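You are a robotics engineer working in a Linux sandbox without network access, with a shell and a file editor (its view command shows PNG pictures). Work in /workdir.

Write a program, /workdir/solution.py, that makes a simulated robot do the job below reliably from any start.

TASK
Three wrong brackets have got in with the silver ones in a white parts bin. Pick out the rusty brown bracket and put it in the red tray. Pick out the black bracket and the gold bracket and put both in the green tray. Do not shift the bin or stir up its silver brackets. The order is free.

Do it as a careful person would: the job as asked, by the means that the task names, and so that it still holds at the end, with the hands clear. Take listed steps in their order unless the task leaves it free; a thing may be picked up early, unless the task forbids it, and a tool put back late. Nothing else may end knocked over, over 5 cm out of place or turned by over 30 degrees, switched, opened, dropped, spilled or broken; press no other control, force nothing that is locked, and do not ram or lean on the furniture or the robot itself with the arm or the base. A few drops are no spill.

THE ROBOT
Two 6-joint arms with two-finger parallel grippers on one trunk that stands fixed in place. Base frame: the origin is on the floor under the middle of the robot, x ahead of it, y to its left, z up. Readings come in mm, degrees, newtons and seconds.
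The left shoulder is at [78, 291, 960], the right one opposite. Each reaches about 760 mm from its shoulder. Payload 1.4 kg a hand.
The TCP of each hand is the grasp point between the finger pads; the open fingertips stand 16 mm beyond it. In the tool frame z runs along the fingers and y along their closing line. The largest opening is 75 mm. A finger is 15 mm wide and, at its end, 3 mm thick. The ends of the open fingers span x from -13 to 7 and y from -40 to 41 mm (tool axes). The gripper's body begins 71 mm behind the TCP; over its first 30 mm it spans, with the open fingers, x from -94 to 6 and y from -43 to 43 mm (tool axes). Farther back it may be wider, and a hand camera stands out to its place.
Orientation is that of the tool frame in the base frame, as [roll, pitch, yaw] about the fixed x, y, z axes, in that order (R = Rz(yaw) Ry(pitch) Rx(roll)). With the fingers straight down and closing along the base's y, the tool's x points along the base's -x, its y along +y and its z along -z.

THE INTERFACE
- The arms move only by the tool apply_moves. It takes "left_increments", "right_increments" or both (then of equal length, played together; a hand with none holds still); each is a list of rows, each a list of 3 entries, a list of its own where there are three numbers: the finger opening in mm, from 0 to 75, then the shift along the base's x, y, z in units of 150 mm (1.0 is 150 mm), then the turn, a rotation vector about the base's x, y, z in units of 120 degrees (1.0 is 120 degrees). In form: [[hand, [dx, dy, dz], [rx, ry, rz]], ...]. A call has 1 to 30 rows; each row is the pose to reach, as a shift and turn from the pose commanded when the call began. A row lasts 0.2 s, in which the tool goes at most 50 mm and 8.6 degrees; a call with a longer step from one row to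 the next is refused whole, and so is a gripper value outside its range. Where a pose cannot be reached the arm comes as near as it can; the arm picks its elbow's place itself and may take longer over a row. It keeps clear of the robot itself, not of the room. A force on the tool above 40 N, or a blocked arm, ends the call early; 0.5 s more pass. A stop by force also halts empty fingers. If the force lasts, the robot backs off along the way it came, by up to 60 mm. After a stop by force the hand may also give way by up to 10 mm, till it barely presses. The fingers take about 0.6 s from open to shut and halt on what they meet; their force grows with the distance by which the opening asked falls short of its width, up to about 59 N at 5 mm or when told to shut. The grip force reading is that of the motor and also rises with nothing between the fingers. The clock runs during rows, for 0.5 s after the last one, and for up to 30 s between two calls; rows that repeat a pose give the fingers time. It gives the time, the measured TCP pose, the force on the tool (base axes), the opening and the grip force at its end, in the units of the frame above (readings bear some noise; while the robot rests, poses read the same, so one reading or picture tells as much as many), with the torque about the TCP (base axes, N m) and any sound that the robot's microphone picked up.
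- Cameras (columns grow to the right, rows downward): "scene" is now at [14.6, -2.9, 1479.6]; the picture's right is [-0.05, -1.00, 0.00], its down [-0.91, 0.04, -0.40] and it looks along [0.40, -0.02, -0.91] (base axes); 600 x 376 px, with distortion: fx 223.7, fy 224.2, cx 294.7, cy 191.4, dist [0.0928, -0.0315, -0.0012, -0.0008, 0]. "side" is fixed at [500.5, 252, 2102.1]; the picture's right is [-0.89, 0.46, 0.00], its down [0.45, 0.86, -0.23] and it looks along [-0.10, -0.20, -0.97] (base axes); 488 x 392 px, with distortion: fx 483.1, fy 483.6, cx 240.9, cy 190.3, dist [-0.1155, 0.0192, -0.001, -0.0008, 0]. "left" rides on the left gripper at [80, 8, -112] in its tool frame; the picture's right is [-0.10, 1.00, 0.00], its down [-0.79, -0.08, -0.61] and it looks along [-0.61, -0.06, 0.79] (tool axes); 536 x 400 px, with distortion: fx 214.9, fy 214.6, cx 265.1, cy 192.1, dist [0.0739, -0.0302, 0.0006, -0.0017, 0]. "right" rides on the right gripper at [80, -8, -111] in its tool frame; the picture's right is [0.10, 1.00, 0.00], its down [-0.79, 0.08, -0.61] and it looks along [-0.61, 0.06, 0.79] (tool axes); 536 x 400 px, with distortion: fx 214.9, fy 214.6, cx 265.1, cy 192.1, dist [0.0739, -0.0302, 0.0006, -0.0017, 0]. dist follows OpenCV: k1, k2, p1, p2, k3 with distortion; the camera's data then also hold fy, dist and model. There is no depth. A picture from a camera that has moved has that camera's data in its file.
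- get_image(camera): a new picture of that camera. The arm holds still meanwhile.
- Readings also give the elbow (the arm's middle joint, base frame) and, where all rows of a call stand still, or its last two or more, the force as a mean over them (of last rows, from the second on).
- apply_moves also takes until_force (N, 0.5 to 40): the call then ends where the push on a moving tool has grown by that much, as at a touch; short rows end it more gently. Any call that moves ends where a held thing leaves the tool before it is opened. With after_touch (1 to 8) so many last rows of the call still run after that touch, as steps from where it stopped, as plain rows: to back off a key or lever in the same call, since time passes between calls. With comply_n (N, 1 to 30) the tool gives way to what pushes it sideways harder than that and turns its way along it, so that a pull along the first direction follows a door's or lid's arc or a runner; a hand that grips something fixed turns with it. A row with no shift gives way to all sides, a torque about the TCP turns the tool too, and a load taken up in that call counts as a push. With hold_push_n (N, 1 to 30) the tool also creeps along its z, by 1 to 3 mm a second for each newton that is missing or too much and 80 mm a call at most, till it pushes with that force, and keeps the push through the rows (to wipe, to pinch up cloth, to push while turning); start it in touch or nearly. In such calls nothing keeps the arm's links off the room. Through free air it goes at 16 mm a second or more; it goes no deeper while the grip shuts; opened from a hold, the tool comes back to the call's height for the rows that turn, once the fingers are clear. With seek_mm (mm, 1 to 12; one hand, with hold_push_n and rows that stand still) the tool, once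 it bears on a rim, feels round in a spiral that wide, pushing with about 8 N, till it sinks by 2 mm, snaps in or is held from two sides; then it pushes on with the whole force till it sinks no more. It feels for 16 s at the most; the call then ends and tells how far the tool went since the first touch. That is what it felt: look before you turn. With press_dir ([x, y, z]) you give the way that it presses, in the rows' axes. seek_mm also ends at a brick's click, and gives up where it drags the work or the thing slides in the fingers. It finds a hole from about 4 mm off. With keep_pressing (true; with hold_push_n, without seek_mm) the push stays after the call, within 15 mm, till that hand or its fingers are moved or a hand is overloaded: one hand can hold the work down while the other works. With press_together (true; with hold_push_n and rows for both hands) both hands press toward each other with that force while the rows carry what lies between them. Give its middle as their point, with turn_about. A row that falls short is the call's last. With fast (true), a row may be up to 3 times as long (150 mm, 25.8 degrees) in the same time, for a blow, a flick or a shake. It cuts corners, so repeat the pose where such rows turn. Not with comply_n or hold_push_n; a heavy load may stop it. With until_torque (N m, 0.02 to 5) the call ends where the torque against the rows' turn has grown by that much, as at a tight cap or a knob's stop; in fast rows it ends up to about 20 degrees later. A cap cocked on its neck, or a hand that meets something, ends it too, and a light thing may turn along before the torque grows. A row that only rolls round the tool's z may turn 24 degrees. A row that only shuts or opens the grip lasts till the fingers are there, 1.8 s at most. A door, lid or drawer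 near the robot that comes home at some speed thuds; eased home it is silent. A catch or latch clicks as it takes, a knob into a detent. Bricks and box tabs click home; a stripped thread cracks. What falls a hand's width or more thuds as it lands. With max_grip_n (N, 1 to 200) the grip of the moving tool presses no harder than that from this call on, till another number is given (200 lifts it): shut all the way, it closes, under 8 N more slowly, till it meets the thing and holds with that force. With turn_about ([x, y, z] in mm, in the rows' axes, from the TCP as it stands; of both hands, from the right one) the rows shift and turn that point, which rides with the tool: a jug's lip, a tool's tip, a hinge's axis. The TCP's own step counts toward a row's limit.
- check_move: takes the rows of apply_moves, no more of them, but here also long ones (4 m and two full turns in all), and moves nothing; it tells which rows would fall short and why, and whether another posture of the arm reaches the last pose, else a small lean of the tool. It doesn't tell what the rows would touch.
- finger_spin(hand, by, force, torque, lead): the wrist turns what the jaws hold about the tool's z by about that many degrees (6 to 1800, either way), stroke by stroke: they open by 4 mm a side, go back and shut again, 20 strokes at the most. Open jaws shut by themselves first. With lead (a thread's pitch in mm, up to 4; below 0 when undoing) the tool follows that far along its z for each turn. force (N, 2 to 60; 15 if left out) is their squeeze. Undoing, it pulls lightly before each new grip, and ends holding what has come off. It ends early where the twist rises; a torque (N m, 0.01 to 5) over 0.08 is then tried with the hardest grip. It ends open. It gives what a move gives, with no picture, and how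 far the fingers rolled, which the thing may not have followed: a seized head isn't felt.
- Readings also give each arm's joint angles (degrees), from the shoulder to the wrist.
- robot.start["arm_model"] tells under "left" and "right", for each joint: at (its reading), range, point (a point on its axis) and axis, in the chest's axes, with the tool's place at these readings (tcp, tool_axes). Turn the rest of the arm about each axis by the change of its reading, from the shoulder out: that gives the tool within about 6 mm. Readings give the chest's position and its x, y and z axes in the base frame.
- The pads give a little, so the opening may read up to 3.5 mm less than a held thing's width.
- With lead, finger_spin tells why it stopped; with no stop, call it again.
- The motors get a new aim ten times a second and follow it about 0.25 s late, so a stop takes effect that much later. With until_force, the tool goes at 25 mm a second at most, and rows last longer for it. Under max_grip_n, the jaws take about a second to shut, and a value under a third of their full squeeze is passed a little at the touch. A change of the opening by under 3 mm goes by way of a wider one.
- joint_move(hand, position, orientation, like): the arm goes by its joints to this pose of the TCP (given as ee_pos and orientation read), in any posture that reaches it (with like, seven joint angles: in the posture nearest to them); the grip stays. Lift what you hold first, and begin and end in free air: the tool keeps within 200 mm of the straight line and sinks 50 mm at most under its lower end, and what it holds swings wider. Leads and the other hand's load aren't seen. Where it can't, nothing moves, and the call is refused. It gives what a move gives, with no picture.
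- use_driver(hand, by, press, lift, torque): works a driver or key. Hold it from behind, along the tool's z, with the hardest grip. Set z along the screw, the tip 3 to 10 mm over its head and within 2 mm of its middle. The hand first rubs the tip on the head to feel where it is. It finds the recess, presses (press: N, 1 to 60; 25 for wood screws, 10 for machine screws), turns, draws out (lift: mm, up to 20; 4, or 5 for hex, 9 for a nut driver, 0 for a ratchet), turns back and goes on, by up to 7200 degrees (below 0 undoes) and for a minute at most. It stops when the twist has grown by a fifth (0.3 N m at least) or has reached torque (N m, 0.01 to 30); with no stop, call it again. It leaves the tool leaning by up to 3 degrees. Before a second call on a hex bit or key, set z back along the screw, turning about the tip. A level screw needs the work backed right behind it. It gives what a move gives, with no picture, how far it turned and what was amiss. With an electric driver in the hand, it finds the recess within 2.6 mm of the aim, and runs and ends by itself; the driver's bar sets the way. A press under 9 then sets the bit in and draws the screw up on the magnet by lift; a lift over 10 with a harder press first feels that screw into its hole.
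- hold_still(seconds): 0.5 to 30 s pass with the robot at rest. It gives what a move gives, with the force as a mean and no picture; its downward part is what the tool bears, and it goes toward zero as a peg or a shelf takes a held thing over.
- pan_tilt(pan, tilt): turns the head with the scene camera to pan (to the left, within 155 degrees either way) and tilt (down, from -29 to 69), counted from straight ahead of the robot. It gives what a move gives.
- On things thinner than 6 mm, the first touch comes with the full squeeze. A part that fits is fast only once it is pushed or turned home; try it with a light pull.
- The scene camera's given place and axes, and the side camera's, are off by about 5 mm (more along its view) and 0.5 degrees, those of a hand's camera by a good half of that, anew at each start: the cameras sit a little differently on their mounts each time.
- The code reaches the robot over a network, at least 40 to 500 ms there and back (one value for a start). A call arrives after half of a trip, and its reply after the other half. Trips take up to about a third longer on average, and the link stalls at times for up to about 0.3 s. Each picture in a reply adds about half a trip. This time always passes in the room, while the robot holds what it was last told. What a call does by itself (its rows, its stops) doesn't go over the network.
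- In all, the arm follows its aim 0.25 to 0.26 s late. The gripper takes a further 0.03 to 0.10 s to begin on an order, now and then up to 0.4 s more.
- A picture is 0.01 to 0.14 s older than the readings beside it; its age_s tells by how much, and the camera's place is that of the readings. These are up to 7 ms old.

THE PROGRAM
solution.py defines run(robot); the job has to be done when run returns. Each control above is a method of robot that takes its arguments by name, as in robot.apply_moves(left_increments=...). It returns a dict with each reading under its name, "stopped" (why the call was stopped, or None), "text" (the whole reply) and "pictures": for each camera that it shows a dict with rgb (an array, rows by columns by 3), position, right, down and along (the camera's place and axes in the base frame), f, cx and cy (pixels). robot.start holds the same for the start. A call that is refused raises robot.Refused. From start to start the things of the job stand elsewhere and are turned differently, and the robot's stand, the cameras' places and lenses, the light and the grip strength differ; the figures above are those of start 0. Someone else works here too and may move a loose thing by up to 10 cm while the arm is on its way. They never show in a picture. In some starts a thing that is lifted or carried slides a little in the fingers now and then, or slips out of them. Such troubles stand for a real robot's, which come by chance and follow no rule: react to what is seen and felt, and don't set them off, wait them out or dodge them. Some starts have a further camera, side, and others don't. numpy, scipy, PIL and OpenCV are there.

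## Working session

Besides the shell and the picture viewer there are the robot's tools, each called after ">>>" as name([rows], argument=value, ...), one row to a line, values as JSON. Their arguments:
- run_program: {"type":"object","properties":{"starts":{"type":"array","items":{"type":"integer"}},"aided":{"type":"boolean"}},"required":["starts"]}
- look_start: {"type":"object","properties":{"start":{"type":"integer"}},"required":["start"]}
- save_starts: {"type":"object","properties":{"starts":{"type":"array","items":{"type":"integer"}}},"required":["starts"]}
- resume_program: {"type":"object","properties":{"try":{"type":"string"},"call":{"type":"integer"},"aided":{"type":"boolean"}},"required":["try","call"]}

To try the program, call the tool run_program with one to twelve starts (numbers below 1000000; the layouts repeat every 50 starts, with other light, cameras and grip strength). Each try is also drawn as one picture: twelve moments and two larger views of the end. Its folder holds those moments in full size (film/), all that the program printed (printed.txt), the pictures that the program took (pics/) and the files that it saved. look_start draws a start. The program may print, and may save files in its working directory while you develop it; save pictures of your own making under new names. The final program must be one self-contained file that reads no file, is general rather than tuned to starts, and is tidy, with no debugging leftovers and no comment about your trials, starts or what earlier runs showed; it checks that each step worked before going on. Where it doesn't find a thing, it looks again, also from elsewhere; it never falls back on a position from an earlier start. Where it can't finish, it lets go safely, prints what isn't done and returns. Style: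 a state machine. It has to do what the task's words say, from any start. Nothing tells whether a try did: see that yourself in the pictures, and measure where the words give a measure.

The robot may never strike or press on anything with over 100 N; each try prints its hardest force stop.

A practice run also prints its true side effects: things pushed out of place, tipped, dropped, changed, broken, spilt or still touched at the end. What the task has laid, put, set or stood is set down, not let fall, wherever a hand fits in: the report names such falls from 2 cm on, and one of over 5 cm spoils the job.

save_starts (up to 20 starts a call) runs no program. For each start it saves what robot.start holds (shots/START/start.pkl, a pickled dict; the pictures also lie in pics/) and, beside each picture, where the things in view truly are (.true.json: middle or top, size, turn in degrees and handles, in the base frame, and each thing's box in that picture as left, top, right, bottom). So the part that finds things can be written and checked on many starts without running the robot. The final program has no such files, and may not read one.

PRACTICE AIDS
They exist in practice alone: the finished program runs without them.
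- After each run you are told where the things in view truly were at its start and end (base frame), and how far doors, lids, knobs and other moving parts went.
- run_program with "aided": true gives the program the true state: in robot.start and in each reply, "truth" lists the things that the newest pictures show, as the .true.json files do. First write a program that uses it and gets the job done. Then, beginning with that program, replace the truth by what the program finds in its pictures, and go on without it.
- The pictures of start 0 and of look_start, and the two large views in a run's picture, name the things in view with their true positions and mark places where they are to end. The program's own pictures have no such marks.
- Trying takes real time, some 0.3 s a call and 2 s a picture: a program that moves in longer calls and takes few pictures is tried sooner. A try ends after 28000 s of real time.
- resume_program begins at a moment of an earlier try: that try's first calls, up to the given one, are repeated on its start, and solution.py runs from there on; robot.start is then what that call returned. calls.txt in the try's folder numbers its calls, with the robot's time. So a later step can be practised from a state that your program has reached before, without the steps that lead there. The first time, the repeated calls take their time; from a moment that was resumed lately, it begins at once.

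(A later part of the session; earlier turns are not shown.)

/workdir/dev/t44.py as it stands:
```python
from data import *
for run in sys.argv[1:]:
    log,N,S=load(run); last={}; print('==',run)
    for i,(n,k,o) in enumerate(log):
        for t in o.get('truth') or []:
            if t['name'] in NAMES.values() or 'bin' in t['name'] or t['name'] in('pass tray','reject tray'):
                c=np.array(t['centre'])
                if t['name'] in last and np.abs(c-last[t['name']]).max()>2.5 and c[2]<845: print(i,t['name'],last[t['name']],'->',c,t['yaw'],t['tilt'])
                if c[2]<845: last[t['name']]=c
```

```bash
cd /workdir; cat src/d_arm.py
```

```text
# ---------------------------------------------------------------- the arms

def finger_edges(opening):
    """The outline of both fingers as the hand's camera sees it, tool axes."""
    outline = [((7.4, 2.3, 15), (8.1, 5.8, -8), 10), ((8.1, 6.35, -12), (8.6, 17.4, -40), 14),
               ((-37, 1.1, -22), (-9, -0.1, 12), 12), ((7.3, 0.5, 15.1), (7.3, 1.2, 15.1), 2)]
    edges = []
    for side in (-1, 1):
        for start, end, count in outline:
            start, end = (np.add(p, [0, opening / 2, 0]) * [1, side, 1] for p in (start, end))
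            edges.append(signed([segment(start, end, count)], -side))
    return np.vstack(edges)


def hand_parts(opening):
    """The corners of the hand's convex parts, tool axes; four at one end of each, then four at the other."""
    sections = {16: (-7, 2.5), -10: (-30, 6), -47: (-62, 24), -60: (-70, 30)}    # z: far x, thickness
    parts = []
    for side in (-1, 1):
        rings = [[(x, side * (opening / 2 + y), z) for x in (8, far) for y in (0, thick if x > 0 else 2)]
                 for z, (far, thick) in sections.items()]
        parts += [np.array(a + b, float) for a, b in zip(rings, rings[1:])]
    return parts + [grid([10, -94], [-45, 45], [-54, -100])]


def hand_points(opening):
    """Points all along the hand's edges and on its camera, tool axes."""
    edges = [np.linspace(part[:4], part[4:], 8).reshape(-1, 3) for part in hand_parts(opening)]
    return np.vstack(edges + [grid([60, 80, 100], [-30, 0, 30], [-95])])


class Chain:
    """The joints of one arm, from the robot's own model."""

    ELBOW = 2

    def __init__(self, start, side):
        model = start["arm_model"][side]
        chest = Pose(np.array(start["chest position"], float), np.array(start["chest axes"], float).T)
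        self.used = [i for i, axis in enumerate(model["axis"]) if np.linalg.norm(axis) > 0.5]
        self.rest = np.array(model["at"], float)[self.used]
        self.points = chest.place(np.array(model["point"])[self.used])
        axes = np.array(model["axis"], float)[self.used] @ chest.axes.T
        self.axes = axes / np.linalg.norm(axes, axis=1, keepdims=True)
        self.tool = chest @ Pose(np.array(model["tcp"], float), turn(turn_of(np.array(model["tool_axes"]).T)))
        self.low, self.high = np.array(model["range"], float)[self.used].T + [[9], [-9]]
        self.low[self.ELBOW] = 22.0     # a straight arm is hard to steer

    def forward(self, angles):
        """The tool's pose, and how its place and turn change with each joint."""
        link = Pose(np.zeros(3), np.eye(3))
        axes, points = [], []
        for axis, point, spin in zip(self.axes, self.points, turn(self.axes * (angles - self.rest)[:, None])):
            axes.append(link.axes @ axis)
            points.append(link.place(point))
            link = link @ Pose(point - spin @ point, spin)
        tool = link @ self.tool
        return tool, np.vstack([np.radians(np.cross(axes, tool.at - np.array(points))).T, np.array(axes).T])

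    def solve(self, pose, angles):
        """Joint angles for a pose, and by how much they miss it (a degree counts as 3 mm)."""
        scale = np.array([1, 1, 1, 3, 3, 3.0])
        for _ in range(30):
            tool, slopes = self.forward(angles)
            miss = scale * np.r_[pose.at - tool.at, turn_of(pose.axes @ tool.axes.T)]
            slopes = slopes * scale[:, None]
            pull = slopes.T @ miss
            slopes[:, ((angles <= self.low) & (pull < 0)) | ((angles >= self.high) & (pull > 0))] = 0
            step = np.linalg.solve(slopes.T @ slopes + 0.005 * np.eye(6), slopes.T @ miss)
            size = np.abs(step).max()
            if size < 0.005:
                break
            angles = np.clip(angles + step * min(1.0, 25 / size), self.low, self.high)
        return angles, float(np.linalg.norm(miss))


@dataclass
class Fix:
    """A tool's pose in the axes of a box, from the box's edges in a picture."""
    tool: Pose
    quality: float          # the share of the edges that fit, less if the readings speak against it
    scatter: float


class Arm:
    """One arm with its gripper and camera. Poses are true ones: readings with the last correction."""

    LAG_RISING = np.array([0.2, 0.55, 0.42, 0.4, 0.42, 0.33])     # how far friction holds each joint back
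    LAG_FALLING = np.array([0.2, 0.85, 0.55, 0.42, 0.42, 0.33])
    JOINT_STEP = np.array([5, 3.5, 4, 5, 5, 7])                   # in a row, so that the arm doesn't swing

    def __init__(self, robot, side):
        self.robot, self.side = robot, side
        self.chain = Chain(robot.start, side)
        self.base = self.chain.points[0] * [1, 1, 0]
        self.reply = robot.start
        self.opening = WIDE_OPEN
        self.aim = None                     # the commanded joint angles, where they are known
        self.level = np.eye(3)              # the reading's error of tilt ...
        self.rise = 0.0                     # ... and of height
        self.corrected_at = None
        self.mount = self.read.inverse() @ View(robot.start["pictures"][side]).pose     # the camera, tool axes
        self.calibrated = False

    @property
    def read(self):
        axes = Rotation.from_euler("xyz", self.reply[self.side + "_orientation"], degrees=True).as_matrix()
        return Pose(np.array(self.reply[self.side + "_ee_pos"], float), axes)

    @property
    def pose(self):
        return Pose(self.read.at + self.rise * UP, self.level @ self.read.axes)

    @property
    def tip(self):
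        return self.pose.place(TIP)

    @property
    def is_high(self):
        return self.tip[2] > TRAVEL_Z - 15

    @property
    def since_correction(self):
        """How far the hand has gone since a box last told its pose."""
        return np.inf if self.corrected_at is None else np.linalg.norm(self.read.at - self.corrected_at)

    @property
    def width(self):
        return float(self.reply[self.side + "_grip_width"])

    @property
    def holding(self):
        return self.opening == 0 and self.width > 3

    @property
    def angles(self):
        return np.array(self.reply[self.side + "_joint angles"], float)[self.chain.used]

    def as_read(self, pose):
        return Pose(pose.at - self.rise * UP, self.level.T @ pose.axes)

    # Planning

    def cheapest(self, options):
        """Of options (cost, poses to go through, plan), the plan that costs least with the arm's strain."""
        queue = [(cost, False, i) for i, (cost, _, _) in enumerate(options)]
        heapq.heapify(queue)
        checks = 25
        while queue and checks:
            cost, strained, i = heapq.heappop(queue)
            _, poses, plan = options[i]
            if not strained:
                strain = self._strain(poses)
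                if strain < np.inf:
                    heapq.heappush(queue, (cost + strain, True, i))
            elif self._allows(poses):
                return plan
            else:
                checks -= 1
        return None

    def _strain(self, poses):
        """Grows as the elbow straightens and as joints near their ends."""
        angles, worst = self.angles, 0.0
        for pose in poses:
            angles, miss = self.chain.solve(self.as_read(pose), angles)
            if miss > 1:
                return np.inf
            room = np.minimum(angles - self.chain.low, self.chain.high - angles)
            worst = max(worst, 0.02 * max(55 - angles[Chain.ELBOW], 0) ** 2 + 0.5 * np.maximum(12 - room, 0).sum())
        return worst

    def _allows(self, poses):
        path = self._path(poses, 40.0)
        rows = self._rows([self._origin()] + [path[i] for i in np.unique(np.linspace(0, len(path) - 1, 30, dtype=int))])
        return "every row is in reach" in self.robot.check_move(**rows)["text"]

    def _path(self, poses, step):
        """Joint angles along arcs through the poses, with a soft start and end on each."""
        last = self.read
        path = [self.chain.solve(last, self.angles)[0]]
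        for goal in map(self.as_read, poses):
            count = max(np.linalg.norm(goal.at - last.at) / step, np.linalg.norm(turn_of(goal.axes @ last.axes.T)) / 6)
            for phase in np.linspace(0, np.pi, int(1.4 * count) + 2)[1:]:
                path.append(self.chain.solve(last.toward(goal, (1 - np.cos(phase)) / 2, self.base), path[-1])[0])
            last = goal
        return path

    def _origin(self):
        return self.angles if self.aim is None else self.aim

    def _rows(self, path):
        origin, *poses = (self.chain.forward(angles)[0] for angles in path)
        return {self.side + "_increments": [[self.opening, ((pose.at - origin.at) / 150).tolist(),
                                             (turn_of(pose.axes @ origin.axes.T) / 120).tolist()] for pose in poses]}

    # Moving

    def move(self, pose, step, opening=None):
        """Goes to a pose by about step mm a row, each joint led by its friction's lag."""
        self.opening = self.opening if opening is None else opening
        now, *path = self._path([pose], step)
        aims = []
        for angles in path:
            moved = np.clip((angles - now) / 0.15, -1, 1)
            aims.append(angles + moved * np.where(moved > 0, self.LAG_RISING, self.LAG_FALLING))
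            now = np.clip(now, angles - 0.15, angles + 0.15)
        self._play(aims + aims[-1:])

    def grip(self, opening):
        self.opening = opening
        self._play([self._origin()] * 2)

    def let_go(self):
        """Lowers the load till it meets something, and opens there."""
        rows = [[0, [0, 0, z / 150], [0, 0, 0]] for z in np.linspace(0, BENCH_Z - self.tip[2], 25).tolist()]
        self.aim, self.reply = None, self.robot.apply_moves(**{self.side + "_increments": rows}, until_force=15)
        self.grip(self.width + 9)

    def lift(self):
        if not self.is_high:
            self.move(self.pose.shifted((TRAVEL_Z - self.tip[2]) * UP), 14)

    def travel(self, pose, opening=None):
        self.lift()
        if self.aim is None:
            self._take_aim()
        self.move(pose, 36, opening)

    def park(self, swing=45):
        """Draws the hand back, up and outward, where it hides least."""
        yaw = swing * np.sign(self.base[1])
        pose = Pose(self.base + 230 * heading(yaw) + (BENCH_Z + 220) * UP, tool_axes(yaw, 15))
        if np.linalg.norm(self.pose.at - pose.at) > 30:
            self.travel(pose)

    def _take_aim(self):
        """Commands the present pose outright, as rows count from the last command."""
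        angles = self.chain.solve(self.read, self.angles)[0]
        pose = self.chain.forward(angles)[0]
        self._accept(angles, self.robot.joint_move(
            hand=self.side, position=pose.at.tolist(), like=list(self.reply[self.side + "_joint angles"]),
            orientation=Rotation.from_matrix(pose.axes).as_euler("xyz", degrees=True).tolist()))

    def _play(self, aims):
        path = [self._origin()]
        for aim in aims:
            here, there = self.chain.forward(path[-1])[0], self.chain.forward(aim)[0]
            count = max(np.linalg.norm(there.at - here.at) / 46, np.linalg.norm(turn_of(there.axes @ here.axes.T)) / 8,
                        *np.abs(aim - path[-1]) / self.JOINT_STEP, 1)
            path += list(np.linspace(path[-1], aim, int(np.ceil(count)) + 1)[1:])
        for first in range(0, len(path) - 1, 30):
            part = path[first:first + 31]
            self._accept(None if self.aim is None else part[-1], self.robot.apply_moves(**self._rows(part)))

    def _accept(self, aim, reply):
        self.aim, self.reply = aim, reply
        if reply["stopped"] or "out of reach" in reply["text"]:
            self.aim = None
            raise Setback(f"the {self.side} arm stopped short ({reply['stopped'] or 'out of reach'})")

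    # Seeing

    def look(self):
        """A picture from the hand, with the camera's best known pose and the hand masked out."""
        view = View(self.robot.get_image(camera=self.side)["pictures"][self.side])
        if not self.calibrated and self.width > WIDE_OPEN - 1.5:
            self._calibrate(view)
        view.pose = self.pose @ self.mount
        margin = np.ones((3, 3) if self.calibrated else (15, 15), np.uint8)
        view.clear -= cv2.dilate(view.covered_by(*map(self.pose.place, hand_parts(self.width))), margin)
        return view

    def _calibrate(self, view):
        """Corrects the camera's place on the hand by the outline of the wide open fingers."""
        fit = EdgeFit(view, view.rgb.mean(axis=2), self.mount, self.mount.at, [3, 1.5, 3, 0.3, 0.3, 0.3], 15)
        edges = finger_edges(WIDE_OPEN)
        fit.search(edges)
        fit.refine(edges, (3, 2, 2))
        if fit.share > 0.75:
            self.mount, self.calibrated = fit.pose(), True

    def locate(self, view, box, least_quality=0.65):
        """Fits a box to the picture, and by it corrects the box's pose and the arm's. False if it isn't there."""
        fix = self._best_fix(view, box, box.yaw)
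        if box.margin < 0.3 and self.is_high:
            other = self._best_fix(view, box, box.yaw + 90)
            box.margin += (other.scatter - fix.scatter) * (max(fix.quality, other.quality) > 0.85)
            if box.margin < 0:
                fix, box.margin = other, -box.margin
        if fix.quality < least_quality:
            return False
        spin = self.read.axes @ fix.tool.axes.T
        box.yaw = bearing([spin[0, 0] + spin[1, 1], spin[1, 0] - spin[0, 1]])
        box.xy = (self.read.at - turn(box.yaw * UP) @ fix.tool.at)[:2]
        tool = box.frame @ fix.tool
        self.level, self.rise = tool.axes @ self.read.axes.T, tool.at[2] - self.read.at[2]
        self.corrected_at = self.read.at
        view.pose = self.pose @ self.mount
        return True

    def _best_fix(self, view, box, yaw):
        """Tries the box where it was, then with more doubt and wherever else the picture suggests."""
        fixes = [self._fix(view, box, on_bench(box.xy, yaw), np.clip(self.since_correction / 200, 0.3, 1))]
        if fixes[0].quality < 0.85:
            steps = np.arange(-140, 141, SEEK_STEP)
            found = box.matches(view, box.xy + grid(steps, steps, [0])[:, :2]) if self.is_high else []
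            places = [(box.xy, yaw)] + [(each.xy, yaw + wrap(each.yaw - yaw, box.PERIOD)) for each in found]
            fixes += [self._fix(view, box, on_bench(*place), 1) for place in places]
        return max(fixes, key=lambda fix: fix.quality)

    def _fix(self, view, box, frame, doubt):
        tool = frame.inverse() @ self.pose
        fit = EdgeFit(view, box.channel(view), tool @ self.mount, tool.at,
                      doubt * np.array([9, 9, 5, 2.5, 2.5, 3.5]), box.LEAST_STEP)
        fit.search(box.edges(fit.pose())[::2])
        fit.refine(box.edges(fit.pose()), (4, 3))
        fit.refine(box.edges(fit.pose()), (2, 2))
        tool = fit.pose() @ self.mount.inverse()
        tilt = np.degrees(np.linalg.norm(tool.axes[2] - self.read.axes[2]))
        likely = ramp(tilt, 14, 8) * ramp(abs(BENCH_Z + tool.at[2] - self.read.at[2]), 35, 20)
        enough = min(fit.count / (80 if self.is_high else 45), 1)
        return Fix(tool, fit.share * enough * likely, fit.scatter)
```

```bash
cd /workdir; cat src/e_job.py | head -330
```

```text
# ---------------------------------------------------------------- plans

@dataclass
class Reach:
    """A way to bring the fingertips down on a spot."""
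    spot: Spot
    yaw: float          # of the hand, from the spot's
    lean: float
    opening: float
    roll: float = 0.0   # to the side, away from a wall
    load: tuple = ()    # points of what the hand holds, tool axes

    def pose(self, gap):
        axes = turn(self.roll * heading(self.yaw)) @ tool_axes(self.yaw, self.lean)
        return self.spot.frame @ tip_pose((gap + 7 * abs(axes[2, 1])) * UP - 2 * heading(self.yaw), axes)

    @property
    def overhead(self):
        return TRAVEL_Z - self.spot.frame.at[2]

    def room(self, obstacles):
        points = self.pose(0).place(np.vstack([hand_points(self.opening), *self.load]))
        return min(obstacle.clearance(points) for obstacle in obstacles)

    def option(self, cost, obstacles):
        """This reach as an option for Arm.cheapest, the dearer the nearer it comes to an obstacle."""
        room = self.room(obstacles)
        if room < -3:
            return []
        return [(cost + 3 * max(5 - room, 0) + 0.5 * max(15 - room, 0), [self.pose(self.overhead), self.pose(0)], self)]


@dataclass
class Lead:
    """Points on a support, in its axes, where a bracket has yet to be looked for."""
    support: Support
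    points: np.ndarray
    looks: int = 3
    close: bool = False     # they surround a bracket that was seen in part


def in_plain_view(points, camera, boxes):
    """Which points a hand's camera shows on the near side of its fingers."""
    x, y, z = camera.local(points).T
    plain = (np.abs(x) < 0.9 * z) & (-0.8 * z < y) & (y < -0.1 * z)
    return plain & ~np.any([box.hides(points, camera.at) for box in boxes], axis=0)


def lookout_options(arm, lead, boxes, eyes):
    """Poses of the hand from which to view a lead, the cheaper the more they show and the farther from earlier eyes."""
    points = lead.support.frame.place(lead.points)
    middle = points.mean(axis=0)
    options = []
    for swing, lean, extra, aim in product((0, -30, 30), (-5, 5, 15, 25, 35), (0, 40, 80), (6, 14, 22)):
        yaw = bearing(middle - arm.base) + swing
        pose = tip_pose((TRAVEL_Z + extra) * UP, tool_axes(yaw, lean))
        eye = pose.place(arm.mount.at)
        back = (eye[2] - middle[2]) * np.tan(np.radians(lean + aim))
        pose = pose.shifted((middle - back * heading(yaw) - eye) * [1, 1, 0])
        camera = pose @ arm.mount
        shown = in_plain_view(points, camera, boxes).mean()
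        cut_off = sum(y < -0.85 * z for _, y, z in camera.local(lead.support.rim))
        stale = sum(ramp(np.linalg.norm(camera.at - earlier), 60, 15) for earlier in eyes)
        cost = 40 * (1 - shown) + 3 * cut_off + 12 * stale + 0.04 * extra + 0.02 * abs(swing) + 0.1 * abs(lean - 15)
        if shown > 0.2:
            options.append((cost, [pose], pose))
    return options


def grip_options(bracket, obstacles):
    """Grips across the bracket; one that is narrow or rolled, or like one that failed, costs more."""
    options = []
    for yaw, opening, lean, roll in product((0, 180), (25, 21), range(6, 43, 3), (0, -13, 13, -25, 25)):
        reach = Reach(bracket.spot, yaw, lean, opening, roll)
        along = reach.pose(0).axes[:, 2]
        failures = sum(along @ failed > 0.99 for failed in bracket.failed_grips)
        cost = 2 * (25 - opening) + 0.2 * abs(lean - 15) + 5 * np.sqrt(abs(roll)) + 4 * failures
        options += reach.option(cost, obstacles)
    return options


def set_down_options(arm, support, obstacles, grip, leave_room):
    """Ways to set a load down on a support, if possible with the lean at which it was gripped."""
    radial = bearing(support.frame.at - arm.base) - support.yaw
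    options = []
    for x, y, swing, lean in product((-22, 0, 22), (-6, 0, 6), (0, -20, 20, -40, 40), range(6, 43, 6)):
        reach = replace(grip, spot=Spot(support, np.array([x, y], float), radial + swing), yaw=0, lean=lean)
        cost = 0.2 * abs(lean - grip.lean) + 0.04 * abs(swing) + 0.1 * np.hypot(x, y) + 20 * (leave_room and x == 0)
        options += reach.option(cost, obstacles)
    return options


# ---------------------------------------------------------------- the job

class State(Enum):
    SURVEY = auto()         # find the bin and the trays
    CHOOSE = auto()         # the next bracket, and the arm for it
    LOOK_OUT = auto()       # bring the camera to where the bracket may be
    INSPECT = auto()        # is it there? In its tray, it is done
    APPROACH = auto()
    DESCEND = auto()
    GRIP = auto()
    CARRY = auto()
    LOWER = auto()
    RELEASE = auto()
    RECOVER = auto()        # after a setback
    REVIEW = auto()         # are the earlier ones still in their trays?
    FINISH = auto()
    END = auto()


class Job:
    PATIENCE = 8            # setbacks with one bracket till it is given up

    def __init__(self, robot):
        self.robot = robot
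        self.arms = [Arm(robot, side) for side in ("left", "right")]
        self.bin, red, green = Bin("bin"), Tray("red"), Tray("green")
        self.all_boxes = [self.bin, red, green]
        self.brackets = [Bracket(colour, Spot(self.bin, np.zeros(2), 0.0), tray)
                         for colour, tray in (("rusty", red), ("gold", green), ("black", green))]
        self.bracket, self.arm = self.brackets[0], self.arms[0]
        self.leads = []
        self.eyes = []          # where the camera has looked out from since the last pick
        self.reach = None       # the one under way
        self.held_by = None     # the reach by which the bracket in the hand was gripped
        self.reviewed = False

    def run(self):
        state = State.SURVEY
        while state is not State.END:
            try:
                state = getattr(self, state.name.lower())()
            except (Setback, self.robot.Refused) as trouble:
                self.bracket.troubles.append(str(trouble))
                stuck = len(self.bracket.troubles) > 2 * self.PATIENCE
                state = State.FINISH if stuck else State.RECOVER

    @property
    def boxes(self):
        """Those that have been found."""
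        return [box for box in self.all_boxes if box.xy is not None]

    def obstacles(self):
        return self.boxes + [other.spot for other in self.brackets if other.done]

    def worth_trying(self, bracket):
        return not bracket.done and len(bracket.troubles) <= self.PATIENCE and bracket.tray.xy is not None

    # Finding things

    def overviews(self):
        """Views of the bench, from ever other places."""
        first_pan = self.robot.start["head pan, tilt"][0]
        for swing, pan in ((45, first_pan), (0, first_pan + 40), (85, first_pan - 40)):
            for arm in self.arms:
                arm.park(swing)
            self.robot.pan_tilt(pan=pan, tilt=58)
            yield View(self.robot.get_image(camera="scene")["pictures"]["scene"])
            for arm in self.arms:
                yield arm.look()

    def survey(self):
        points = grid(range(-100, 800, SEEK_STEP), range(-900, 900, SEEK_STEP), [0])[:, :2]
        nearest = np.min([distance(points, arm.base) for arm in self.arms], axis=0)
        points = points[(150 < nearest) & (nearest < REACH) & (distance(points, [0, 0]) > TRUNK)]
        for view in self.overviews():
            for box in self.all_boxes:
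                if box.certainty < 1:
                    box.seek(view, points)
            if all(box.certainty >= 1 for box in self.all_boxes):
                break
        if self.bin.xy is None:
            return State.FINISH
        for box in self.boxes:
            box.certainty = 1.0
        return State.CARRY if self.arm.holding else State.CHOOSE

    def see(self, support):
        """A picture from the hand, with the arm's pose corrected by the support or by the boxes near it."""
        view, yaw = self.arm.look(), support.yaw
        if isinstance(support, Patch):
            for box in sorted(self.boxes, key=lambda each: -distance(each.xy, self.arm.tip)):
                if distance(box.xy, self.arm.tip) < 200:
                    self.arm.locate(view, box, 0.85)
        elif not self.arm.locate(view, support):
            support.certainty = 0.0 if self.arm.is_high else 1.0
            raise Setback(f"the {support.name} was not where it had been seen")
        elif abs(wrap(support.yaw - yaw)) > 45:
            raise Setback(f"the {support.name} was turned otherwise than it had seemed")
        return view

    def begin_search(self):
        """Lists where to look for the bracket: where it was left, and then in the boxes and on the bench near by."""
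        left_on, middle = self.bracket.left_at.support, self.bracket.left_at.frame.at[:2]
        boxes = [box for box in self.boxes if distance(box.xy, middle) < 180]
        patches = [Patch(middle + shift[:2], self.boxes) for shift in grid(*[(0, -140, 140)] * 2, [0])]
        patches.sort(key=lambda patch: distance(patch.xy, middle))
        leads = [Lead(each, each.floor_points()) for each in [left_on, left_on] + boxes + patches]
        self.leads = [lead for lead in leads if len(lead.points) > 5]

    def choose(self):
        for bracket in filter(self.worth_trying, self.brackets):
            ends = np.array([bracket.spot.frame.at[:2], bracket.tray.xy])
            arms = [arm for arm in self.arms if arm not in bracket.unfit_arms and distance(ends[0], arm.base) < REACH]
            if arms:
                self.bracket, self.arm = bracket, min(arms, key=lambda arm: distance(ends, arm.base).max())
                for arm in self.arms:
                    if arm is not self.arm:
                        arm.park()
                self.begin_search()
                return State.LOOK_OUT
        return State.FINISH if self.reviewed else State.REVIEW

    def give_way(self, reason):
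        """Leaves the bracket to the other arm."""
        self.bracket.unfit_arms.append(self.arm)
        raise Setback(f"the {self.arm.side} arm {reason}")

    def look_out(self):
        while self.leads:
            pose = self.arm.cheapest(lookout_options(self.arm, self.leads[0], self.boxes, self.eyes))
            if pose is not None:
                self.eyes.append(pose.place(self.arm.mount.at))
                self.arm.travel(pose, WIDE_OPEN)
                return State.INSPECT
            self.leads.pop(0)
        self.give_way("didn't find it")

    def inspect(self):
        bracket, lead = self.bracket, self.leads.pop(0)
        view = self.see(lead.support)
        found = bracket.sight(view, lead.support)
        if found is None:
            unseen = ~in_plain_view(lead.support.frame.place(lead.points), view.pose, self.boxes)
            if unseen.sum() > 2 and lead.looks > 1:
                self.leads.insert(0, Lead(lead.support, lead.points[unseen], lead.looks - 1))
            return State.LOOK_OUT
        bracket.spot = found
        if lead.support is bracket.tray and bracket.may_stay:
            bracket.done = True
            return State.CHOOSE
        if lead.close or found.shows_whole(view):
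            return State.APPROACH
        surround = lead.support.frame.local(found.frame.place(ring(28, 12, 2, 5)))
        self.leads.insert(0, Lead(lead.support, surround, 1, close=True))
        return State.LOOK_OUT

    # Going to a spot

    def miss(self, gap):
        return np.linalg.norm(self.arm.tip - self.reach.pose(gap).place(TIP))

    def follow(self, view):
        """Refines the spot of a bracket to be picked, lengthwise only if all of it shows. Gives the change in mm."""
        spot = self.bracket.spot
        if self.arm.holding or spot.shown(view) < 0.6:
            return 0.0
        found = self.bracket.sight(view, spot.support, spot) if self.arm.is_high else self.bracket.track(view, spot)
        if found is None:
            raise Setback("it was not where it had been seen")
        before, across = spot.frame.place(Bracket.OUTLINE), heading(spot.yaw + 90)[:2]
        spot.xy = found.xy if found.shows_whole(view) else spot.xy + across * (across @ (found.xy - spot.xy))
        spot.yaw, spot.rest = spot.yaw + wrap(found.yaw - spot.yaw, 180), found.rest
        return distance(before, spot.frame.place(Bracket.OUTLINE)).max()

    def go_over(self, options):
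        """Brings the hand over the spot of the best reach, planning anew where the picture shows it elsewhere."""
        for _ in range(4):
            self.reach = reach = self.arm.cheapest(options())
            if reach is None:
                return False
            needed = min(reach.room(self.obstacles()), 7) - 3
            self.arm.travel(reach.pose(reach.overhead), None if self.arm.holding else reach.opening)
            change = self.follow(self.see(reach.spot.support))
            if change < 5 and self.miss(reach.overhead) < 14 and reach.room(self.obstacles()) > needed:
                return True
        raise Setback("the hand didn't get over its goal")

    def steer(self, gap, tolerance, last_tolerance=0.0):
        """Brings the fingertips to a gap over the spot, looking after each move."""
        for _ in range(3):
            self.arm.move(self.reach.pose(gap), np.clip(gap / 2, 6, 16))
            view = self.see(self.reach.spot.support)
            if gap > 10 and self.follow(view) > 9:
                raise Setback("it had moved")
            if self.miss(gap) < tolerance:
                return
            if self.miss(gap) > 4 * tolerance:
                break
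        if self.miss(gap) > last_tolerance:
            raise Setback("the hand didn't get down to its goal")

    # Picking up

    def approach(self):
        bracket = self.bracket
        bracket.may_stay = bracket.spot.support is bracket.tray     # it fell in: one try to set it down properly
        if not self.go_over(lambda: grip_options(bracket, self.obstacles())):
            if bracket.may_stay:
                return State.CHOOSE
            self.give_way("can't grip it")
        return State.DESCEND

    def descend(self):
        self.steer(32, 6)
        self.bracket.failed_grips.append(self.reach.pose(0).axes[:, 2])
        self.steer(13, 3, 8)
        if self.arm.since_correction < 25:
            self.steer(0, 3.5, 11)      # the fingertips may come to rest on other brackets
            return State.GRIP
        for gap in (0, -6, -12, -18):   # no box tells the height: feel for the bench
            self.arm.move(self.reach.pose(gap), 5)
            if self.arm.tip[2] > self.reach.pose(gap).place(TIP)[2] + 4.5:
                break
        return State.GRIP

    def grip(self):
        arm, reach = self.arm, self.reach
        self.held_by = replace(reach, roll=0.0)     # the jaws turn the bracket their way
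        self.held_by.load = tuple(self.held_by.pose(0).local(reach.spot.frame.place(Bracket.OUTLINE)))
        arm.grip(0)
        if not 5 < arm.width < 18:
            self.bracket.fell = True
            arm.grip(reach.opening)
            raise Setback("the grip missed")
        self.bracket.failed_grips.clear()
        self.eyes.clear()
```

```bash
cd /workdir; cat src/e_job.py | tail -n +331
```

```text
        self.bracket.may_stay = False
        arm.lift()
        return State.CARRY

    # Setting down

    def check_hold(self):
        if not self.arm.holding:
            raise Setback("it slipped out of the fingers")

    def carry(self):
        def toward(support):
            more = any(other.tray is support and other is not self.bracket for other in waiting)
            return self.go_over(lambda: set_down_options(self.arm, support, self.obstacles(), self.held_by, more))

        self.check_hold()
        waiting = list(filter(self.worth_trying, self.brackets))
        if not (self.bracket in waiting and toward(self.bracket.tray)):
            self.bracket.unfit_arms = [self.arm]
            self.bracket.troubles.append(f"the {self.arm.side} arm had to put it on the bench")
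            before_bin = self.bin.xy - 120 * heading(bearing(self.bin.xy))[:2]
            if not toward(Patch(before_bin, self.boxes)):
                raise Setback("there was no place to set it down")
        return State.LOWER

    def lower(self):
        lowest = (self.reach.pose(0).place(self.reach.load)[:, 2] - self.reach.spot.frame.at[2]).min()
        self.check_hold()
        self.steer(36, 6)
        self.steer(14 - lowest, 4)
        self.arm.move(self.reach.pose(2.5 - lowest), 5)
        self.check_hold()
        return State.RELEASE

    def release(self):
        bracket, spot = self.bracket, self.reach.spot
        bracket.spot = bracket.left_at = spot
        bracket.may_stay = True
        self.arm.grip(self.arm.width + 9)
        self.arm.lift()
        if spot.support is not bracket.tray:
            return State.CHOOSE
        self.begin_search()
        return State.INSPECT

    # Troubles and the end

    def recover(self):
        arm = self.arm
        arm.grip(arm.opening)
        if arm.opening == 0 and not arm.holding:
            below = [box for box in self.boxes if (np.abs(box.frame.local(arm.tip)[:2]) < box.OUTER).all()]
            support = below[0] if below else Patch(arm.tip[:2], self.boxes)
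            self.bracket.spot = self.bracket.left_at = Spot(support, support.frame.local(arm.tip)[:2], 0.0)
            self.bracket.fell, self.bracket.unfit_arms = True, []
            arm.opening = self.held_by.opening
        arm.lift()
        if any(box.certainty < 1 for box in self.boxes) or self.bin.xy is None:
            return State.SURVEY
        return State.CARRY if arm.holding else State.CHOOSE

    def review(self):
        self.reviewed = True
        self.brackets.reverse()
        for bracket in self.brackets:
            bracket.done &= bracket is self.bracket
        return State.CHOOSE

    def finish(self):
        for arm in self.arms:
            try:
                if arm.holding:
                    arm.let_go()
                arm.park()
            except (Setback, self.robot.Refused) as trouble:
                print(f"The {arm.side} hand is not drawn back: {trouble}")
        for box in self.all_boxes:
            if box.xy is None:
                print(f"The {box.name} was not found.")
        for bracket in self.brackets:
            if not bracket.done:
                print(f"Not done: the {bracket.colour} bracket is not known to be in the {bracket.tray.name}.",
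                      *bracket.troubles[-1:])
        return State.END


def run(robot):
    Job(robot).run()
```

```bash
cd /workdir; export PYTHONPATH=$PYTHONPATH:dev; cat dev/tr.sh; sh dev/tr.sh 021_start4 24 130 | cut -c1-220; python dev/t44.py 021_start4; cat dev/hook.py | head -60
```

```text
# tr.sh run from to
awk -v a=$2 -v b=$3 '$1>=a && $1<=b' runs/$1/trace.txt | sed 's/ J \[.*//; s/np.float64//g' | grep -v RECOVER | grep -v CHOOSE | cut -c1-170
 24 LOOK_OUT rusty right w 0.0
 25    look 135 cost [14.7] [373.6, -127.7, 888.0] lean 25.0
 27 INSPECT rusty right w 74.9
 28    locate bin True [0.99] box [455.6, 23.9] -3.1 m0.56 tip [-75.3, -155.8, 70.0] lvl [-4.5, 0.7] -9.4
 28    locate red tray True [0.98] box [475.7, -133.7] 47.4  tip [-65.7, 80.4, 106.9] lvl [-4.8, 0.7] -8.7
 28    sight rusty bench False 0.68 (False, [4.5, -5.2], -0.4, (0, 0)) 
 28 LOOK_OUT rusty right w 74.9
 29    look 135 cost [0.0] [435.9, -37.2, 888.0] lean 15.0
 30 INSPECT rusty right w 74.9
 31    locate red tray True [0.98] box [466.9, -127.4] 46.8  tip [44.6, 83.7, 102.7] lvl [-7.1, 0.7] -11.4
 31    locate bin True [1.0] box [449.6, 32.1] -3.8 m0.56 tip [-8.7, -70.1, 70.7] lvl [-5.8, 1.2] -7.2
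 31    sight rusty bench False 0.8 (False, [-1.1, 5.0], 7.3, (0, 24)) 
 31 APPROACH rusty right w 74.9
 32    plan 84 cost [28.5] bench [-1.1, 5.0] 7.3 yaw 0 lean 42 open 25 roll 0
 34    locate red tray False [0.77, 0.75, 0.76, 0.41] box [466.9, -127.4] 46.8  tip [24.7, 93.6, 105.3] lvl [-5.8, 1.2] -7.2
 34    locate bin True [0.97] box [447.6, 32.8] -2.1 m0.56 tip [-29.3, -80.0, 62.3] lvl [-8.0, 1.6] -14.0
 34    sight rusty bench True 0.92 (True, [-1.9, 4.6], 184.8, (0, 24)) 
 34 DESCEND rusty right w 25.0
 36    locate red tray False [0.74, 0.73] box [466.9, -127.4] 46.8  tip [23.4, 89.2, 33.2] lvl [-8.0, 1.6] -14.0
 36    locate bin False [0.75, 0.2] box [447.6, 32.8] -2.1 m0.56 tip [-26.7, -83.2, -3.0] lvl [-8.0, 1.6] -14.0
 36    sight rusty bench True 0.82 (False, [-3.2, 5.9], 185.0, (0, 24)) 
 38    locate red tray False [0.77, 0.76] box [466.9, -127.4] 46.8  tip [23.8, 90.0, 33.0] lvl [-8.0, 1.6] -14.0
 38    locate bin False [0.77, 0.49] box [447.6, 32.8] -2.1 m0.56 tip [-27.1, -82.3, -3.2] lvl [-8.0, 1.6] -14.0
 38    sight rusty bench True 0.87 (False, [-4.3, 6.8], 185.4, (0, 24)) 
 40    locate red tray False [0.75, 0.73] box [466.9, -127.4] 46.8  tip [24.1, 89.8, 33.0] lvl [-8.0, 1.6] -14.0
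 40    locate bin False [0.71, 0.15] box [447.6, 32.8] -2.1 m0.56 tip [-26.7, -82.2, -3.2] lvl [-8.0, 1.6] -14.0
 40    sight rusty bench True 0.84 (False, [-3.7, 6.7], 185.7, (0, 24)) 
 40 SETBACK the hand didn't get down to its goal
 42 LOOK_OUT rusty right w 24.8
 43    look 135 cost [16.0] [360.8, -154.9, 968.0] lean 15.0
 44 INSPECT rusty right w 75.0
 45    locate red tray True [0.96] box [476.8, -135.8] 46.4  tip [-93.2, 71.8, 192.5] lvl [-4.2, 1.3] -4.4
 45    sight rusty bench False 0.61 None 
 45 LOOK_OUT rusty right w 75.0
 46    look 90 cost [14.9] [463.9, -3.6, 888.0] lean 15.0
 47 INSPECT rusty right w 75.0
 48    locate red tray True [1.0] box [468.1, -121.7] 46.6  tip [82.3, 83.5, 103.9] lvl [-6.2, 1.7] -6.9
 48    locate bin True [0.98] box [450.4, 36.3] -4.0 m0.56 tip [16.4, -39.7, 66.9] lvl [-6.0, 1.6] -7.7
 48    sight rusty bench False 0.9 (False, [-0.4, 8.4], 176.6, (0, 0)) 
 48 LOOK_OUT rusty right w 75.0
 49    look 135 cost [0.0] [365.6, -70.0, 888.0] lean 15.0
 50 INSPECT rusty right w 75.0
 51    locate bin True [1.0] box [452.9, 28.6] -4.0 m0.56 tip [-79.5, -104.4, 68.7] lvl [-6.1, 1.0] -7.5
 51    locate red tray True [0.9] box [470.7, -129.4] 46.8  tip [-28.3, 116.8, 106.0] lvl [-5.9, 1.0] -6.4
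 51    sight rusty bench False 0.72 (False, [6.0, 1.6], -160.5, (0, 0)) 
 51 APPROACH rusty right w 75.0
 52    plan 71 cost [30.6] bench [6.0, 1.6] -160.5 yaw 180 lean 42 open 25 roll 0
 54    locate red tray True [0.88] box [471.8, -124.2] 48.4  tip [24.2, 87.1, 98.7] lvl [-7.5, 1.1] -14.0
 54    locate bin True [0.99] box [447.8, 33.2] -2.0 m0.56 tip [-22.2, -82.4, 61.3] lvl [-7.6, 1.2] -15.1
 54    sight rusty bench True 0.92 (False, [-2.7, 3.3], 4.2, (0, 0)) 
 55    plan 75 cost [40.2] bench [4.5, 5.9] -175.8 yaw 180 lean 15 open 25 roll 25
 57    locate red tray True [0.93] box [473.3, -130.7] 47.6  tip [29.1, 97.6, 109.1] lvl [-5.7, 0.2] -14.1
 57    locate bin True [1.0] box [452.5, 26.7] -3.1 m0.56 tip [-27.9, -71.6, 73.5] lvl [-5.6, 0.9] -13.6
 57    sight rusty bench True 0.79 (True, [1.2, -2.2], 2.6, (0, 0)) 
 58    plan 92 cost [31.9] bench [1.2, -2.2] -177.4 yaw 180 lean 15 open 25 roll 25
 60    locate red tray True [0.94] box [473.4, -130.9] 47.6  tip [18.8, 95.2, 105.6] lvl [-5.7, 0.8] -13.8
 60    locate bin True [0.99] box [453.4, 26.8] -3.3 m0.56 tip [-33.0, -81.6, 69.3] lvl [-5.6, 1.1] -13.9
 60    sight rusty bench True 0.8 (True, [1.7, -1.9], 2.8, (0, 0)) 
 60 DESCEND rusty right w 24.6
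 62    locate red tray False [0.54, 0.47] box [473.4, -130.9] 47.6  tip [21.4, 95.1, 31.5] lvl [-5.6, 1.1] -13.9
 62    locate bin True [0.99] box [452.9, 28.6] -2.9 m0.56 tip [-31.2, -81.3, -3.4] lvl [-5.8, 1.1] -12.6
 62    sight rusty bench True 0.9 (False, [1.8, -1.0], 1.6, (0, 0)) 
 64    locate red tray False [0.56, 0.58] box [473.4, -130.9] 47.6  tip [22.4, 94.9, 12.5] lvl [-5.8, 1.1] -12.6
 64    locate bin True [0.98] box [452.4, 29.6] -2.9 m0.56 tip [-29.8, -81.6, -23.8] lvl [-5.8, 1.2] -12.7
 64    sight rusty bench True 0.92 (False, [0.9, -0.0], 1.5, (0, 0)) 
 66    locate red tray False [0.61, 0.8] box [473.4, -130.9] 47.6  tip [22.7, 95.9, 1.8] lvl [-5.8, 1.2] -12.7
 66    locate bin True [0.92] box [452.2, 30.4] -2.9 m0.56 tip [-30.3, -81.5, -34.3] lvl [-5.9, 1.1] -12.6
 66 GRIP rusty right w 24.6
 68 SETBACK the grip missed
 70 LOOK_OUT rusty right w 25.1
 71    look 135 cost [13.6] [395.3, -81.3, 928.0] lean 15.0
 72 INSPECT rusty right w 75.0
 73    locate bin True [1.0] box [452.5, 28.8] -3.9 m0.56 tip [-49.1, -112.7, 115.6] lvl [-4.8, 0.8] -7.0
 73    locate red tray True [0.94] box [471.0, -131.2] 46.9  tip [-14.1, 89.4, 148.8] lvl [-5.3, 0.1] -10.0
 73    sight rusty bench False 0.74 (False, [8.0, 4.6], 3.3, (0, 24)) 
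 73 LOOK_OUT rusty right w 75.0
 74    look 135 cost [6.6] [409.7, -39.3, 888.0] lean 15.0
 75 INSPECT rusty right w 75.0
 76    locate red tray False [0.53, 0.85, 0.82, 0.11] box [471.0, -131.2] 46.9  tip [25.1, 107.0, 105.5] lvl [-5.3, 0.1] -10.0
 76    locate bin True [0.95] box [452.5, 31.3] -4.2 m0.56 tip [-37.8, -74.3, 72.6] lvl [-6.2, 1.8] -6.8
 76    sight rusty bench False 0.82 (False, [5.9, 10.3], 185.3, (0, 0)) 
 76 APPROACH rusty right w 75.0
 77    plan 30 cost [60.2] bench [5.9, 10.3] 185.3 yaw 180 lean 27 open 25 roll 25
 79    locate red tray False [0.83, 0.84, 0.84] box [471.0, -131.2] 46.9  tip [34.0, 97.8, 108.4] lvl [-6.2, 1.8] -6.8
 79    locate bin True [1.0] box [450.9, 28.1] -2.4 m0.56 tip [-25.0, -68.9, 62.0] lvl [-6.5, 1.1] -16.9
 79    sight rusty bench True 0.9 (False, [7.1, 5.7], 4.5, (0, 24)) 
 79 DESCEND rusty right w 24.7
 81    locate red tray False [0.8, 0.81] box [471.0, -131.2] 46.9  tip [44.3, 94.2, 50.2] lvl [-6.5, 1.1] -16.9
 81    locate bin True [0.95] box [449.7, 31.4] -1.4 m0.56 tip [-15.6, -66.3, 15.1] lvl [-6.3, 0.9] -15.8
 81    sight rusty bench True 0.88 (False, [5.1, 6.9], 363.8, (0, 24)) 
 81 SETBACK the hand didn't get down to its goal
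 83 LOOK_OUT rusty right w 24.7
 84    look 135 cost [13.8] [364.5, -78.3, 968.0] lean 15.0
 85 INSPECT rusty right w 74.9
 86    locate bin True [1.0] box [454.2, 29.6] -3.5 m0.56 tip [-83.1, -113.9, 156.7] lvl [-5.5, 1.0] -7.0
 86    locate red tray True [0.88] box [471.1, -131.1] 46.9  tip [-34.9, 113.6, 194.3] lvl [-6.0, 1.0] -5.6
 86    sight rusty bench False 0.66 (False, [7.9, 5.7], 4.2, (0, 24)) 
 86 LOOK_OUT rusty right w 74.9
 87    look 135 cost [7.6] [336.5, -44.4, 888.0] lean 25.0
 88 INSPECT rusty right w 74.9
 89    locate red tray False [0.43, 0.51, 0.49] box [471.1, -131.1] 46.9  tip [-27.4, 157.5, 106.3] lvl [-6.0, 1.0] -5.6
 89    locate bin True [0.89] box [451.4, 32.7] -2.7 m0.56 tip [-110.5, -82.0, 67.6] lvl [-7.7, 1.2] -8.1
 89    sight rusty bench False 0.73 (False, [3.8, 8.7], -175.9, (0, 0)) 
 89 APPROACH rusty right w 74.9
 90    plan 59 cost [52.5] bench [3.8, 8.7] -175.9 yaw 180 lean 33 open 25 roll 13
 92    locate red tray True [0.85] box [473.6, -128.4] 48.4  tip [29.0, 97.6, 98.2] lvl [-7.6, 1.1] -14.3
 92    locate bin True [0.99] box [452.3, 32.1] -2.2 m0.56 tip [-29.6, -75.1, 61.1] lvl [-7.2, 1.3] -15.2
 92    sight rusty bench True 0.91 (False, [5.7, 8.2], -173.2, (0, 0)) 
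 92 DESCEND rusty right w 25.1
 93    STOP stopped in row 5 (right hand): the force on the tool passed its limit at 40 N (the readings are from after the stop); the commanded pose is now the measured o
 93 SETBACK the right arm stopped short (stopped in row 5 (right hand): the force on the tool passed its limit at 40 N (the readings are from after the stop); the command
 95 LOOK_OUT rusty right w 25.1
 96    look 135 cost [14.4] [357.6, -47.6, 968.0] lean 15.0
 98 INSPECT rusty right w 74.6
 99    locate red tray True [0.96] box [473.0, -131.3] 46.8  tip [-18.3, 141.8, 189.0] lvl [-7.2, 0.2] -10.3
 99    locate bin True [1.0] box [453.4, 29.1] -3.2 m0.56 tip [-92.3, -82.0, 157.4] lvl [-7.0, 1.5] -5.7
 99    sight rusty bench False 0.59 None 
 99 LOOK_OUT rusty right w 74.6
100    look 82 cost [25.9] [352.4, -177.9, 888.0] lean 35.0
101 INSPECT rusty right w 74.6
102    locate red tray False [0.74, 0.73, 0.73, 0.5] box [473.0, -131.3] 46.8  tip [-114.2, 54.9, 107.6] lvl [-7.0, 1.5] -5.7
102    sight rusty bench False 0.5 None 
102 LOOK_OUT rusty right w 74.6
103    look 64 cost [12.1] [448.9, -24.9, 928.0] lean 15.0
104 INSPECT rusty right w 74.6
105    locate red tray True [1.0] box [469.6, -124.2] 46.8  tip [58.0, 83.0, 143.3] lvl [-6.4, 1.5] -8.2
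105    locate bin True [0.99] box [453.1, 34.1] -3.4 m0.56 tip [-0.8, -59.6, 109.6] lvl [-7.1, 1.9] -5.7
105    sight rusty bench False 0.79 (False, [6.3, 9.6], 182.2, (0, 0)) 
105 LOOK_OUT rusty right w 74.6
106    look 135 cost [7.6] [402.1, -71.5, 888.0] lean 25.0
107 INSPECT rusty right w 74.6
108    locate bin True [0.98] box [453.7, 29.6] -3.0 m0.56 tip [-45.2, -103.0, 64.2] lvl [-5.2, 0.4] -10.5
108    locate red tray True [0.88] box [472.1, -128.9] 46.9  tip [-4.4, 90.0, 99.8] lvl [-4.4, -0.1] -11.1
108    sight rusty bench False 0.89 (False, [8.3, 7.5], 2.9, (0, 24)) 
108 APPROACH rusty right w 74.6
109    plan 37 cost [59.0] bench [8.3, 7.5] 2.9 yaw 0 lean 24 open 25 roll 25
111    locate red tray True [0.88] box [473.4, -129.3] 48.0  tip [29.6, 93.6, 100.3] lvl [-6.3, 1.1] -13.9
111    locate bin True [1.0] box [453.5, 30.2] -2.5 m0.56 tip [-26.6, -76.1, 63.0] lvl [-6.2, 1.2] -14.9
111    sight rusty bench True 0.89 (False, [7.3, 6.5], 3.6, (0, 24)) 
111 DESCEND rusty right w 24.6
112    STOP stopped in row 6 (right hand): the force on the tool passed its limit at 40 N (the readings are from after the stop); the commanded pose is now the measured o
112 SETBACK the right arm stopped short (stopped in row 6 (right hand): the force on the tool passed its limit at 40 N (the readings are from after the stop); the command
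114 LOOK_OUT rusty right w 24.6
115    look 135 cost [14.8] [305.5, -119.5, 928.0] lean 25.0
117 INSPECT rusty right w 74.6
118    locate red tray False [0.23, 0.22, 0.12, 0.34] box [473.4, -129.3] 48.0  tip [-106.9, 131.0, 145.7] lvl [-6.2, 1.2] -14.9
118    sight rusty bench False 0.59 None 
118 LOOK_OUT rusty right w 74.6
119    look 102 cost [21.9] [464.5, 0.2, 888.0] lean 15.0
120 INSPECT rusty right w 74.6
121    locate red tray False [0.0, 0.0] box [473.4, -129.3] 48.0  tip [90.4, 94.3, 106.3] lvl [-6.2, 1.2] -14.9
121    locate bin True [1.0] box [448.1, 35.9] -3.6 m0.56 tip [18.0, -33.6, 75.8] lvl [-5.4, 1.0] -9.2
121    sight rusty bench False 0.96 (False, [-0.4, 12.2], -4.0, (0, 0)) 
121 LOOK_OUT rusty right w 74.6
122    look 135 cost [10.0] [306.4, -110.1, 888.0] lean 35.0
123 INSPECT rusty right w 74.6
124    locate red tray False [0.61, 0.62, 0.21, 0.21] box [473.4, -129.3] 48.0  tip [-97.4, 137.3, 106.1] lvl [-5.4, 1.0] -9.2
124    sight rusty bench False 0.77 (False, [9.9, 13.1], -152.7, (0, 0)) 
124 APPROACH rusty right w 74.6
125    plan 27 cost [55.4] bench [9.9, 13.1] -152.7 yaw 180 lean 42 open 25 roll 25
127    locate red tray True [0.9] box [474.8, -126.9] 48.1  tip [34.5, 95.2, 101.6] lvl [-5.0, 0.2] -15.2
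127    locate bin True [1.0] box [448.8, 28.9] -1.1 m0.56 tip [-20.6, -67.3, 62.4] lvl [-6.2, 0.5] -18.0
127    plan NONE 0
127 SETBACK the right arm can't grip it
129 LOOK_OUT rusty left w 75.1
130    look 135 cost [15.3] [387.6, 29.4, 928.0] lean 15.0
== 021_start4
23 rusty bracket [426.  47. 825.] -> [422. -59. 784.] 6.0 0
67 rusty bracket [422. -59. 784.] -> [428. -52. 785.] 7.0 24
266 yellow zinc bracket [429.  -4. 825.] -> [356. 193. 825.] -19.0 5
268 yellow zinc bracket [356. 193. 825.] -> [356. 194. 803.] -18.0 5
270 yellow zinc bracket [356. 194. 803.] -> [356. 194. 791.] -18.0 4
271 yellow zinc bracket [356. 194. 791.] -> [357. 194. 788.] -17.0 0
294 black bracket [429.  23. 825.] -> [395. 214. 822.] -40.0 2
296 black bracket [395. 214. 822.] -> [396. 214. 802.] -40.0 3
298 black bracket [396. 214. 802.] -> [397. 214. 790.] -40.0 2
SCEN = {'[259, 86, 1002, 298, -147, 999]': 'slip,gold,carry,0.6', '[294, 161, 1024, 260, -80, 1000]': 'drop,black,carry,bin,28,0,108,0', '[306, 251, 999, 265, -69, 999]': 'drop,black,carry,bin,-20,84,108,0', '[297, 154, 999, 263, -71, 1000]': 'drop,rusty,carry,bin,-20,-84,108,0', '[289, 166, 999, 255, -94, 1000]': 'drop,rusty,carry,bin,25,-20,108,0', '[292, 160, 1000, 263, -78, 1001]': 'drop,black,carry,tray,0,22,108,0', '[261, 82, 1000, 287, -169, 999]': 'drop,black,carry,tray,0,-56,108,0', '[294, 157, 1000, 264, -75, 999]': 'drop,gold,carry,bin,-30,62,108,0', '[274, 191, 1029, 265, -67, 1000]': 'drop,rusty,carry,bin,-25,-58,108,10', '[260, 87, 1028, 292, -159, 998]': 'drop,black,carry,bin,-58,0,108,0'}

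import sys as _sys
def _in(name):
    f = _sys._getframe()
    while f:
        if f.f_code.co_name == name: return True
        f = f.f_back
class _Faulty:
    def __init__(s, r):
        s._r = r; s.Refused = r.Refused; s.start = dict(r.start)
        key = min(SCEN, key=lambda k: np.abs(np.array(eval(k)) - np.r_[r.start['left_ee_pos'], r.start['right_ee_pos']]).sum())
        s.todo = [x.split(',') for x in SCEN[key].split('+')]
        print('scenario', s.todo)
        if ['noside'] in s.todo: s.start['pictures'] = {k: v for k, v in r.start['pictures'].items() if k != 'side'}
    def __getattr__(s, n): return getattr(s._r, n)
    def apply_moves(s, **k):
        job = globals().get('JOB')
        for t in list(s.todo):
            if len(t) < 4 or job.bracket.colour != t[1] or not _in(t[2]): continue
            if t[0] == 'slip' and job.arm.holding and _in('move'):
                s.todo.remove(t); (key, rows), = k.items(); n = max(1, int(round(float(t[3]) * len(rows))))
                s._r.apply_moves(**{key: rows[:n]})
                z = [0, 0, 0]
                o = s._r.apply_moves(**{key: [[26, z, z]] * 2 + [[0, z, z]]})
                say('   INJECTED slip', _r1(job.arm.tip)); return dict(o, stopped='the held thing left the tool')
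            if t[0] == 'drop' and job.arm.holding and _in('move'):
                s.todo.remove(t); arm = job.arm; key, = k; sg = -np.sign(job.held_by.spot.xy[0]); z = [0, 0, 0]
                box = job.bin if t[3] == 'bin' else job.bracket.tray
                if t[3] != 'bin': sg = 1
                at = box.frame.place([sg * float(t[4]), sg * float(t[5]), 0]); axes = turn(float(t[7]) * UP) @ arm.pose.axes
                arm.move(tip_pose([*at[:2], TRAVEL_Z], axes), 30)
                if float(t[6]) < 100: arm.move(tip_pose([*at[:2], BENCH_Z + float(t[6])], axes), 10)
                o = s._r.apply_moves(**{key: [[22, z, z]] * 2 + [[22, [0, 0, .1], z], [0, [0, 0, .15], z]]})
                say('   INJECTED slip', _r1(at)); return dict(o, stopped='the held thing left the tool')
            if t[0] in ('tray', 'bin'):
                s.todo.remove(t); box = job.bin if t[0] == 'bin' else job.bracket.tray
                box.xy = box.xy + [float(t[3]), float(t[4])]; box.yaw += float(t[5]); say('   INJECTED shift', box.name)
        return s._r.apply_moves(**k)
_run1 = run
def run(robot): _run1(_Faulty(robot))
```

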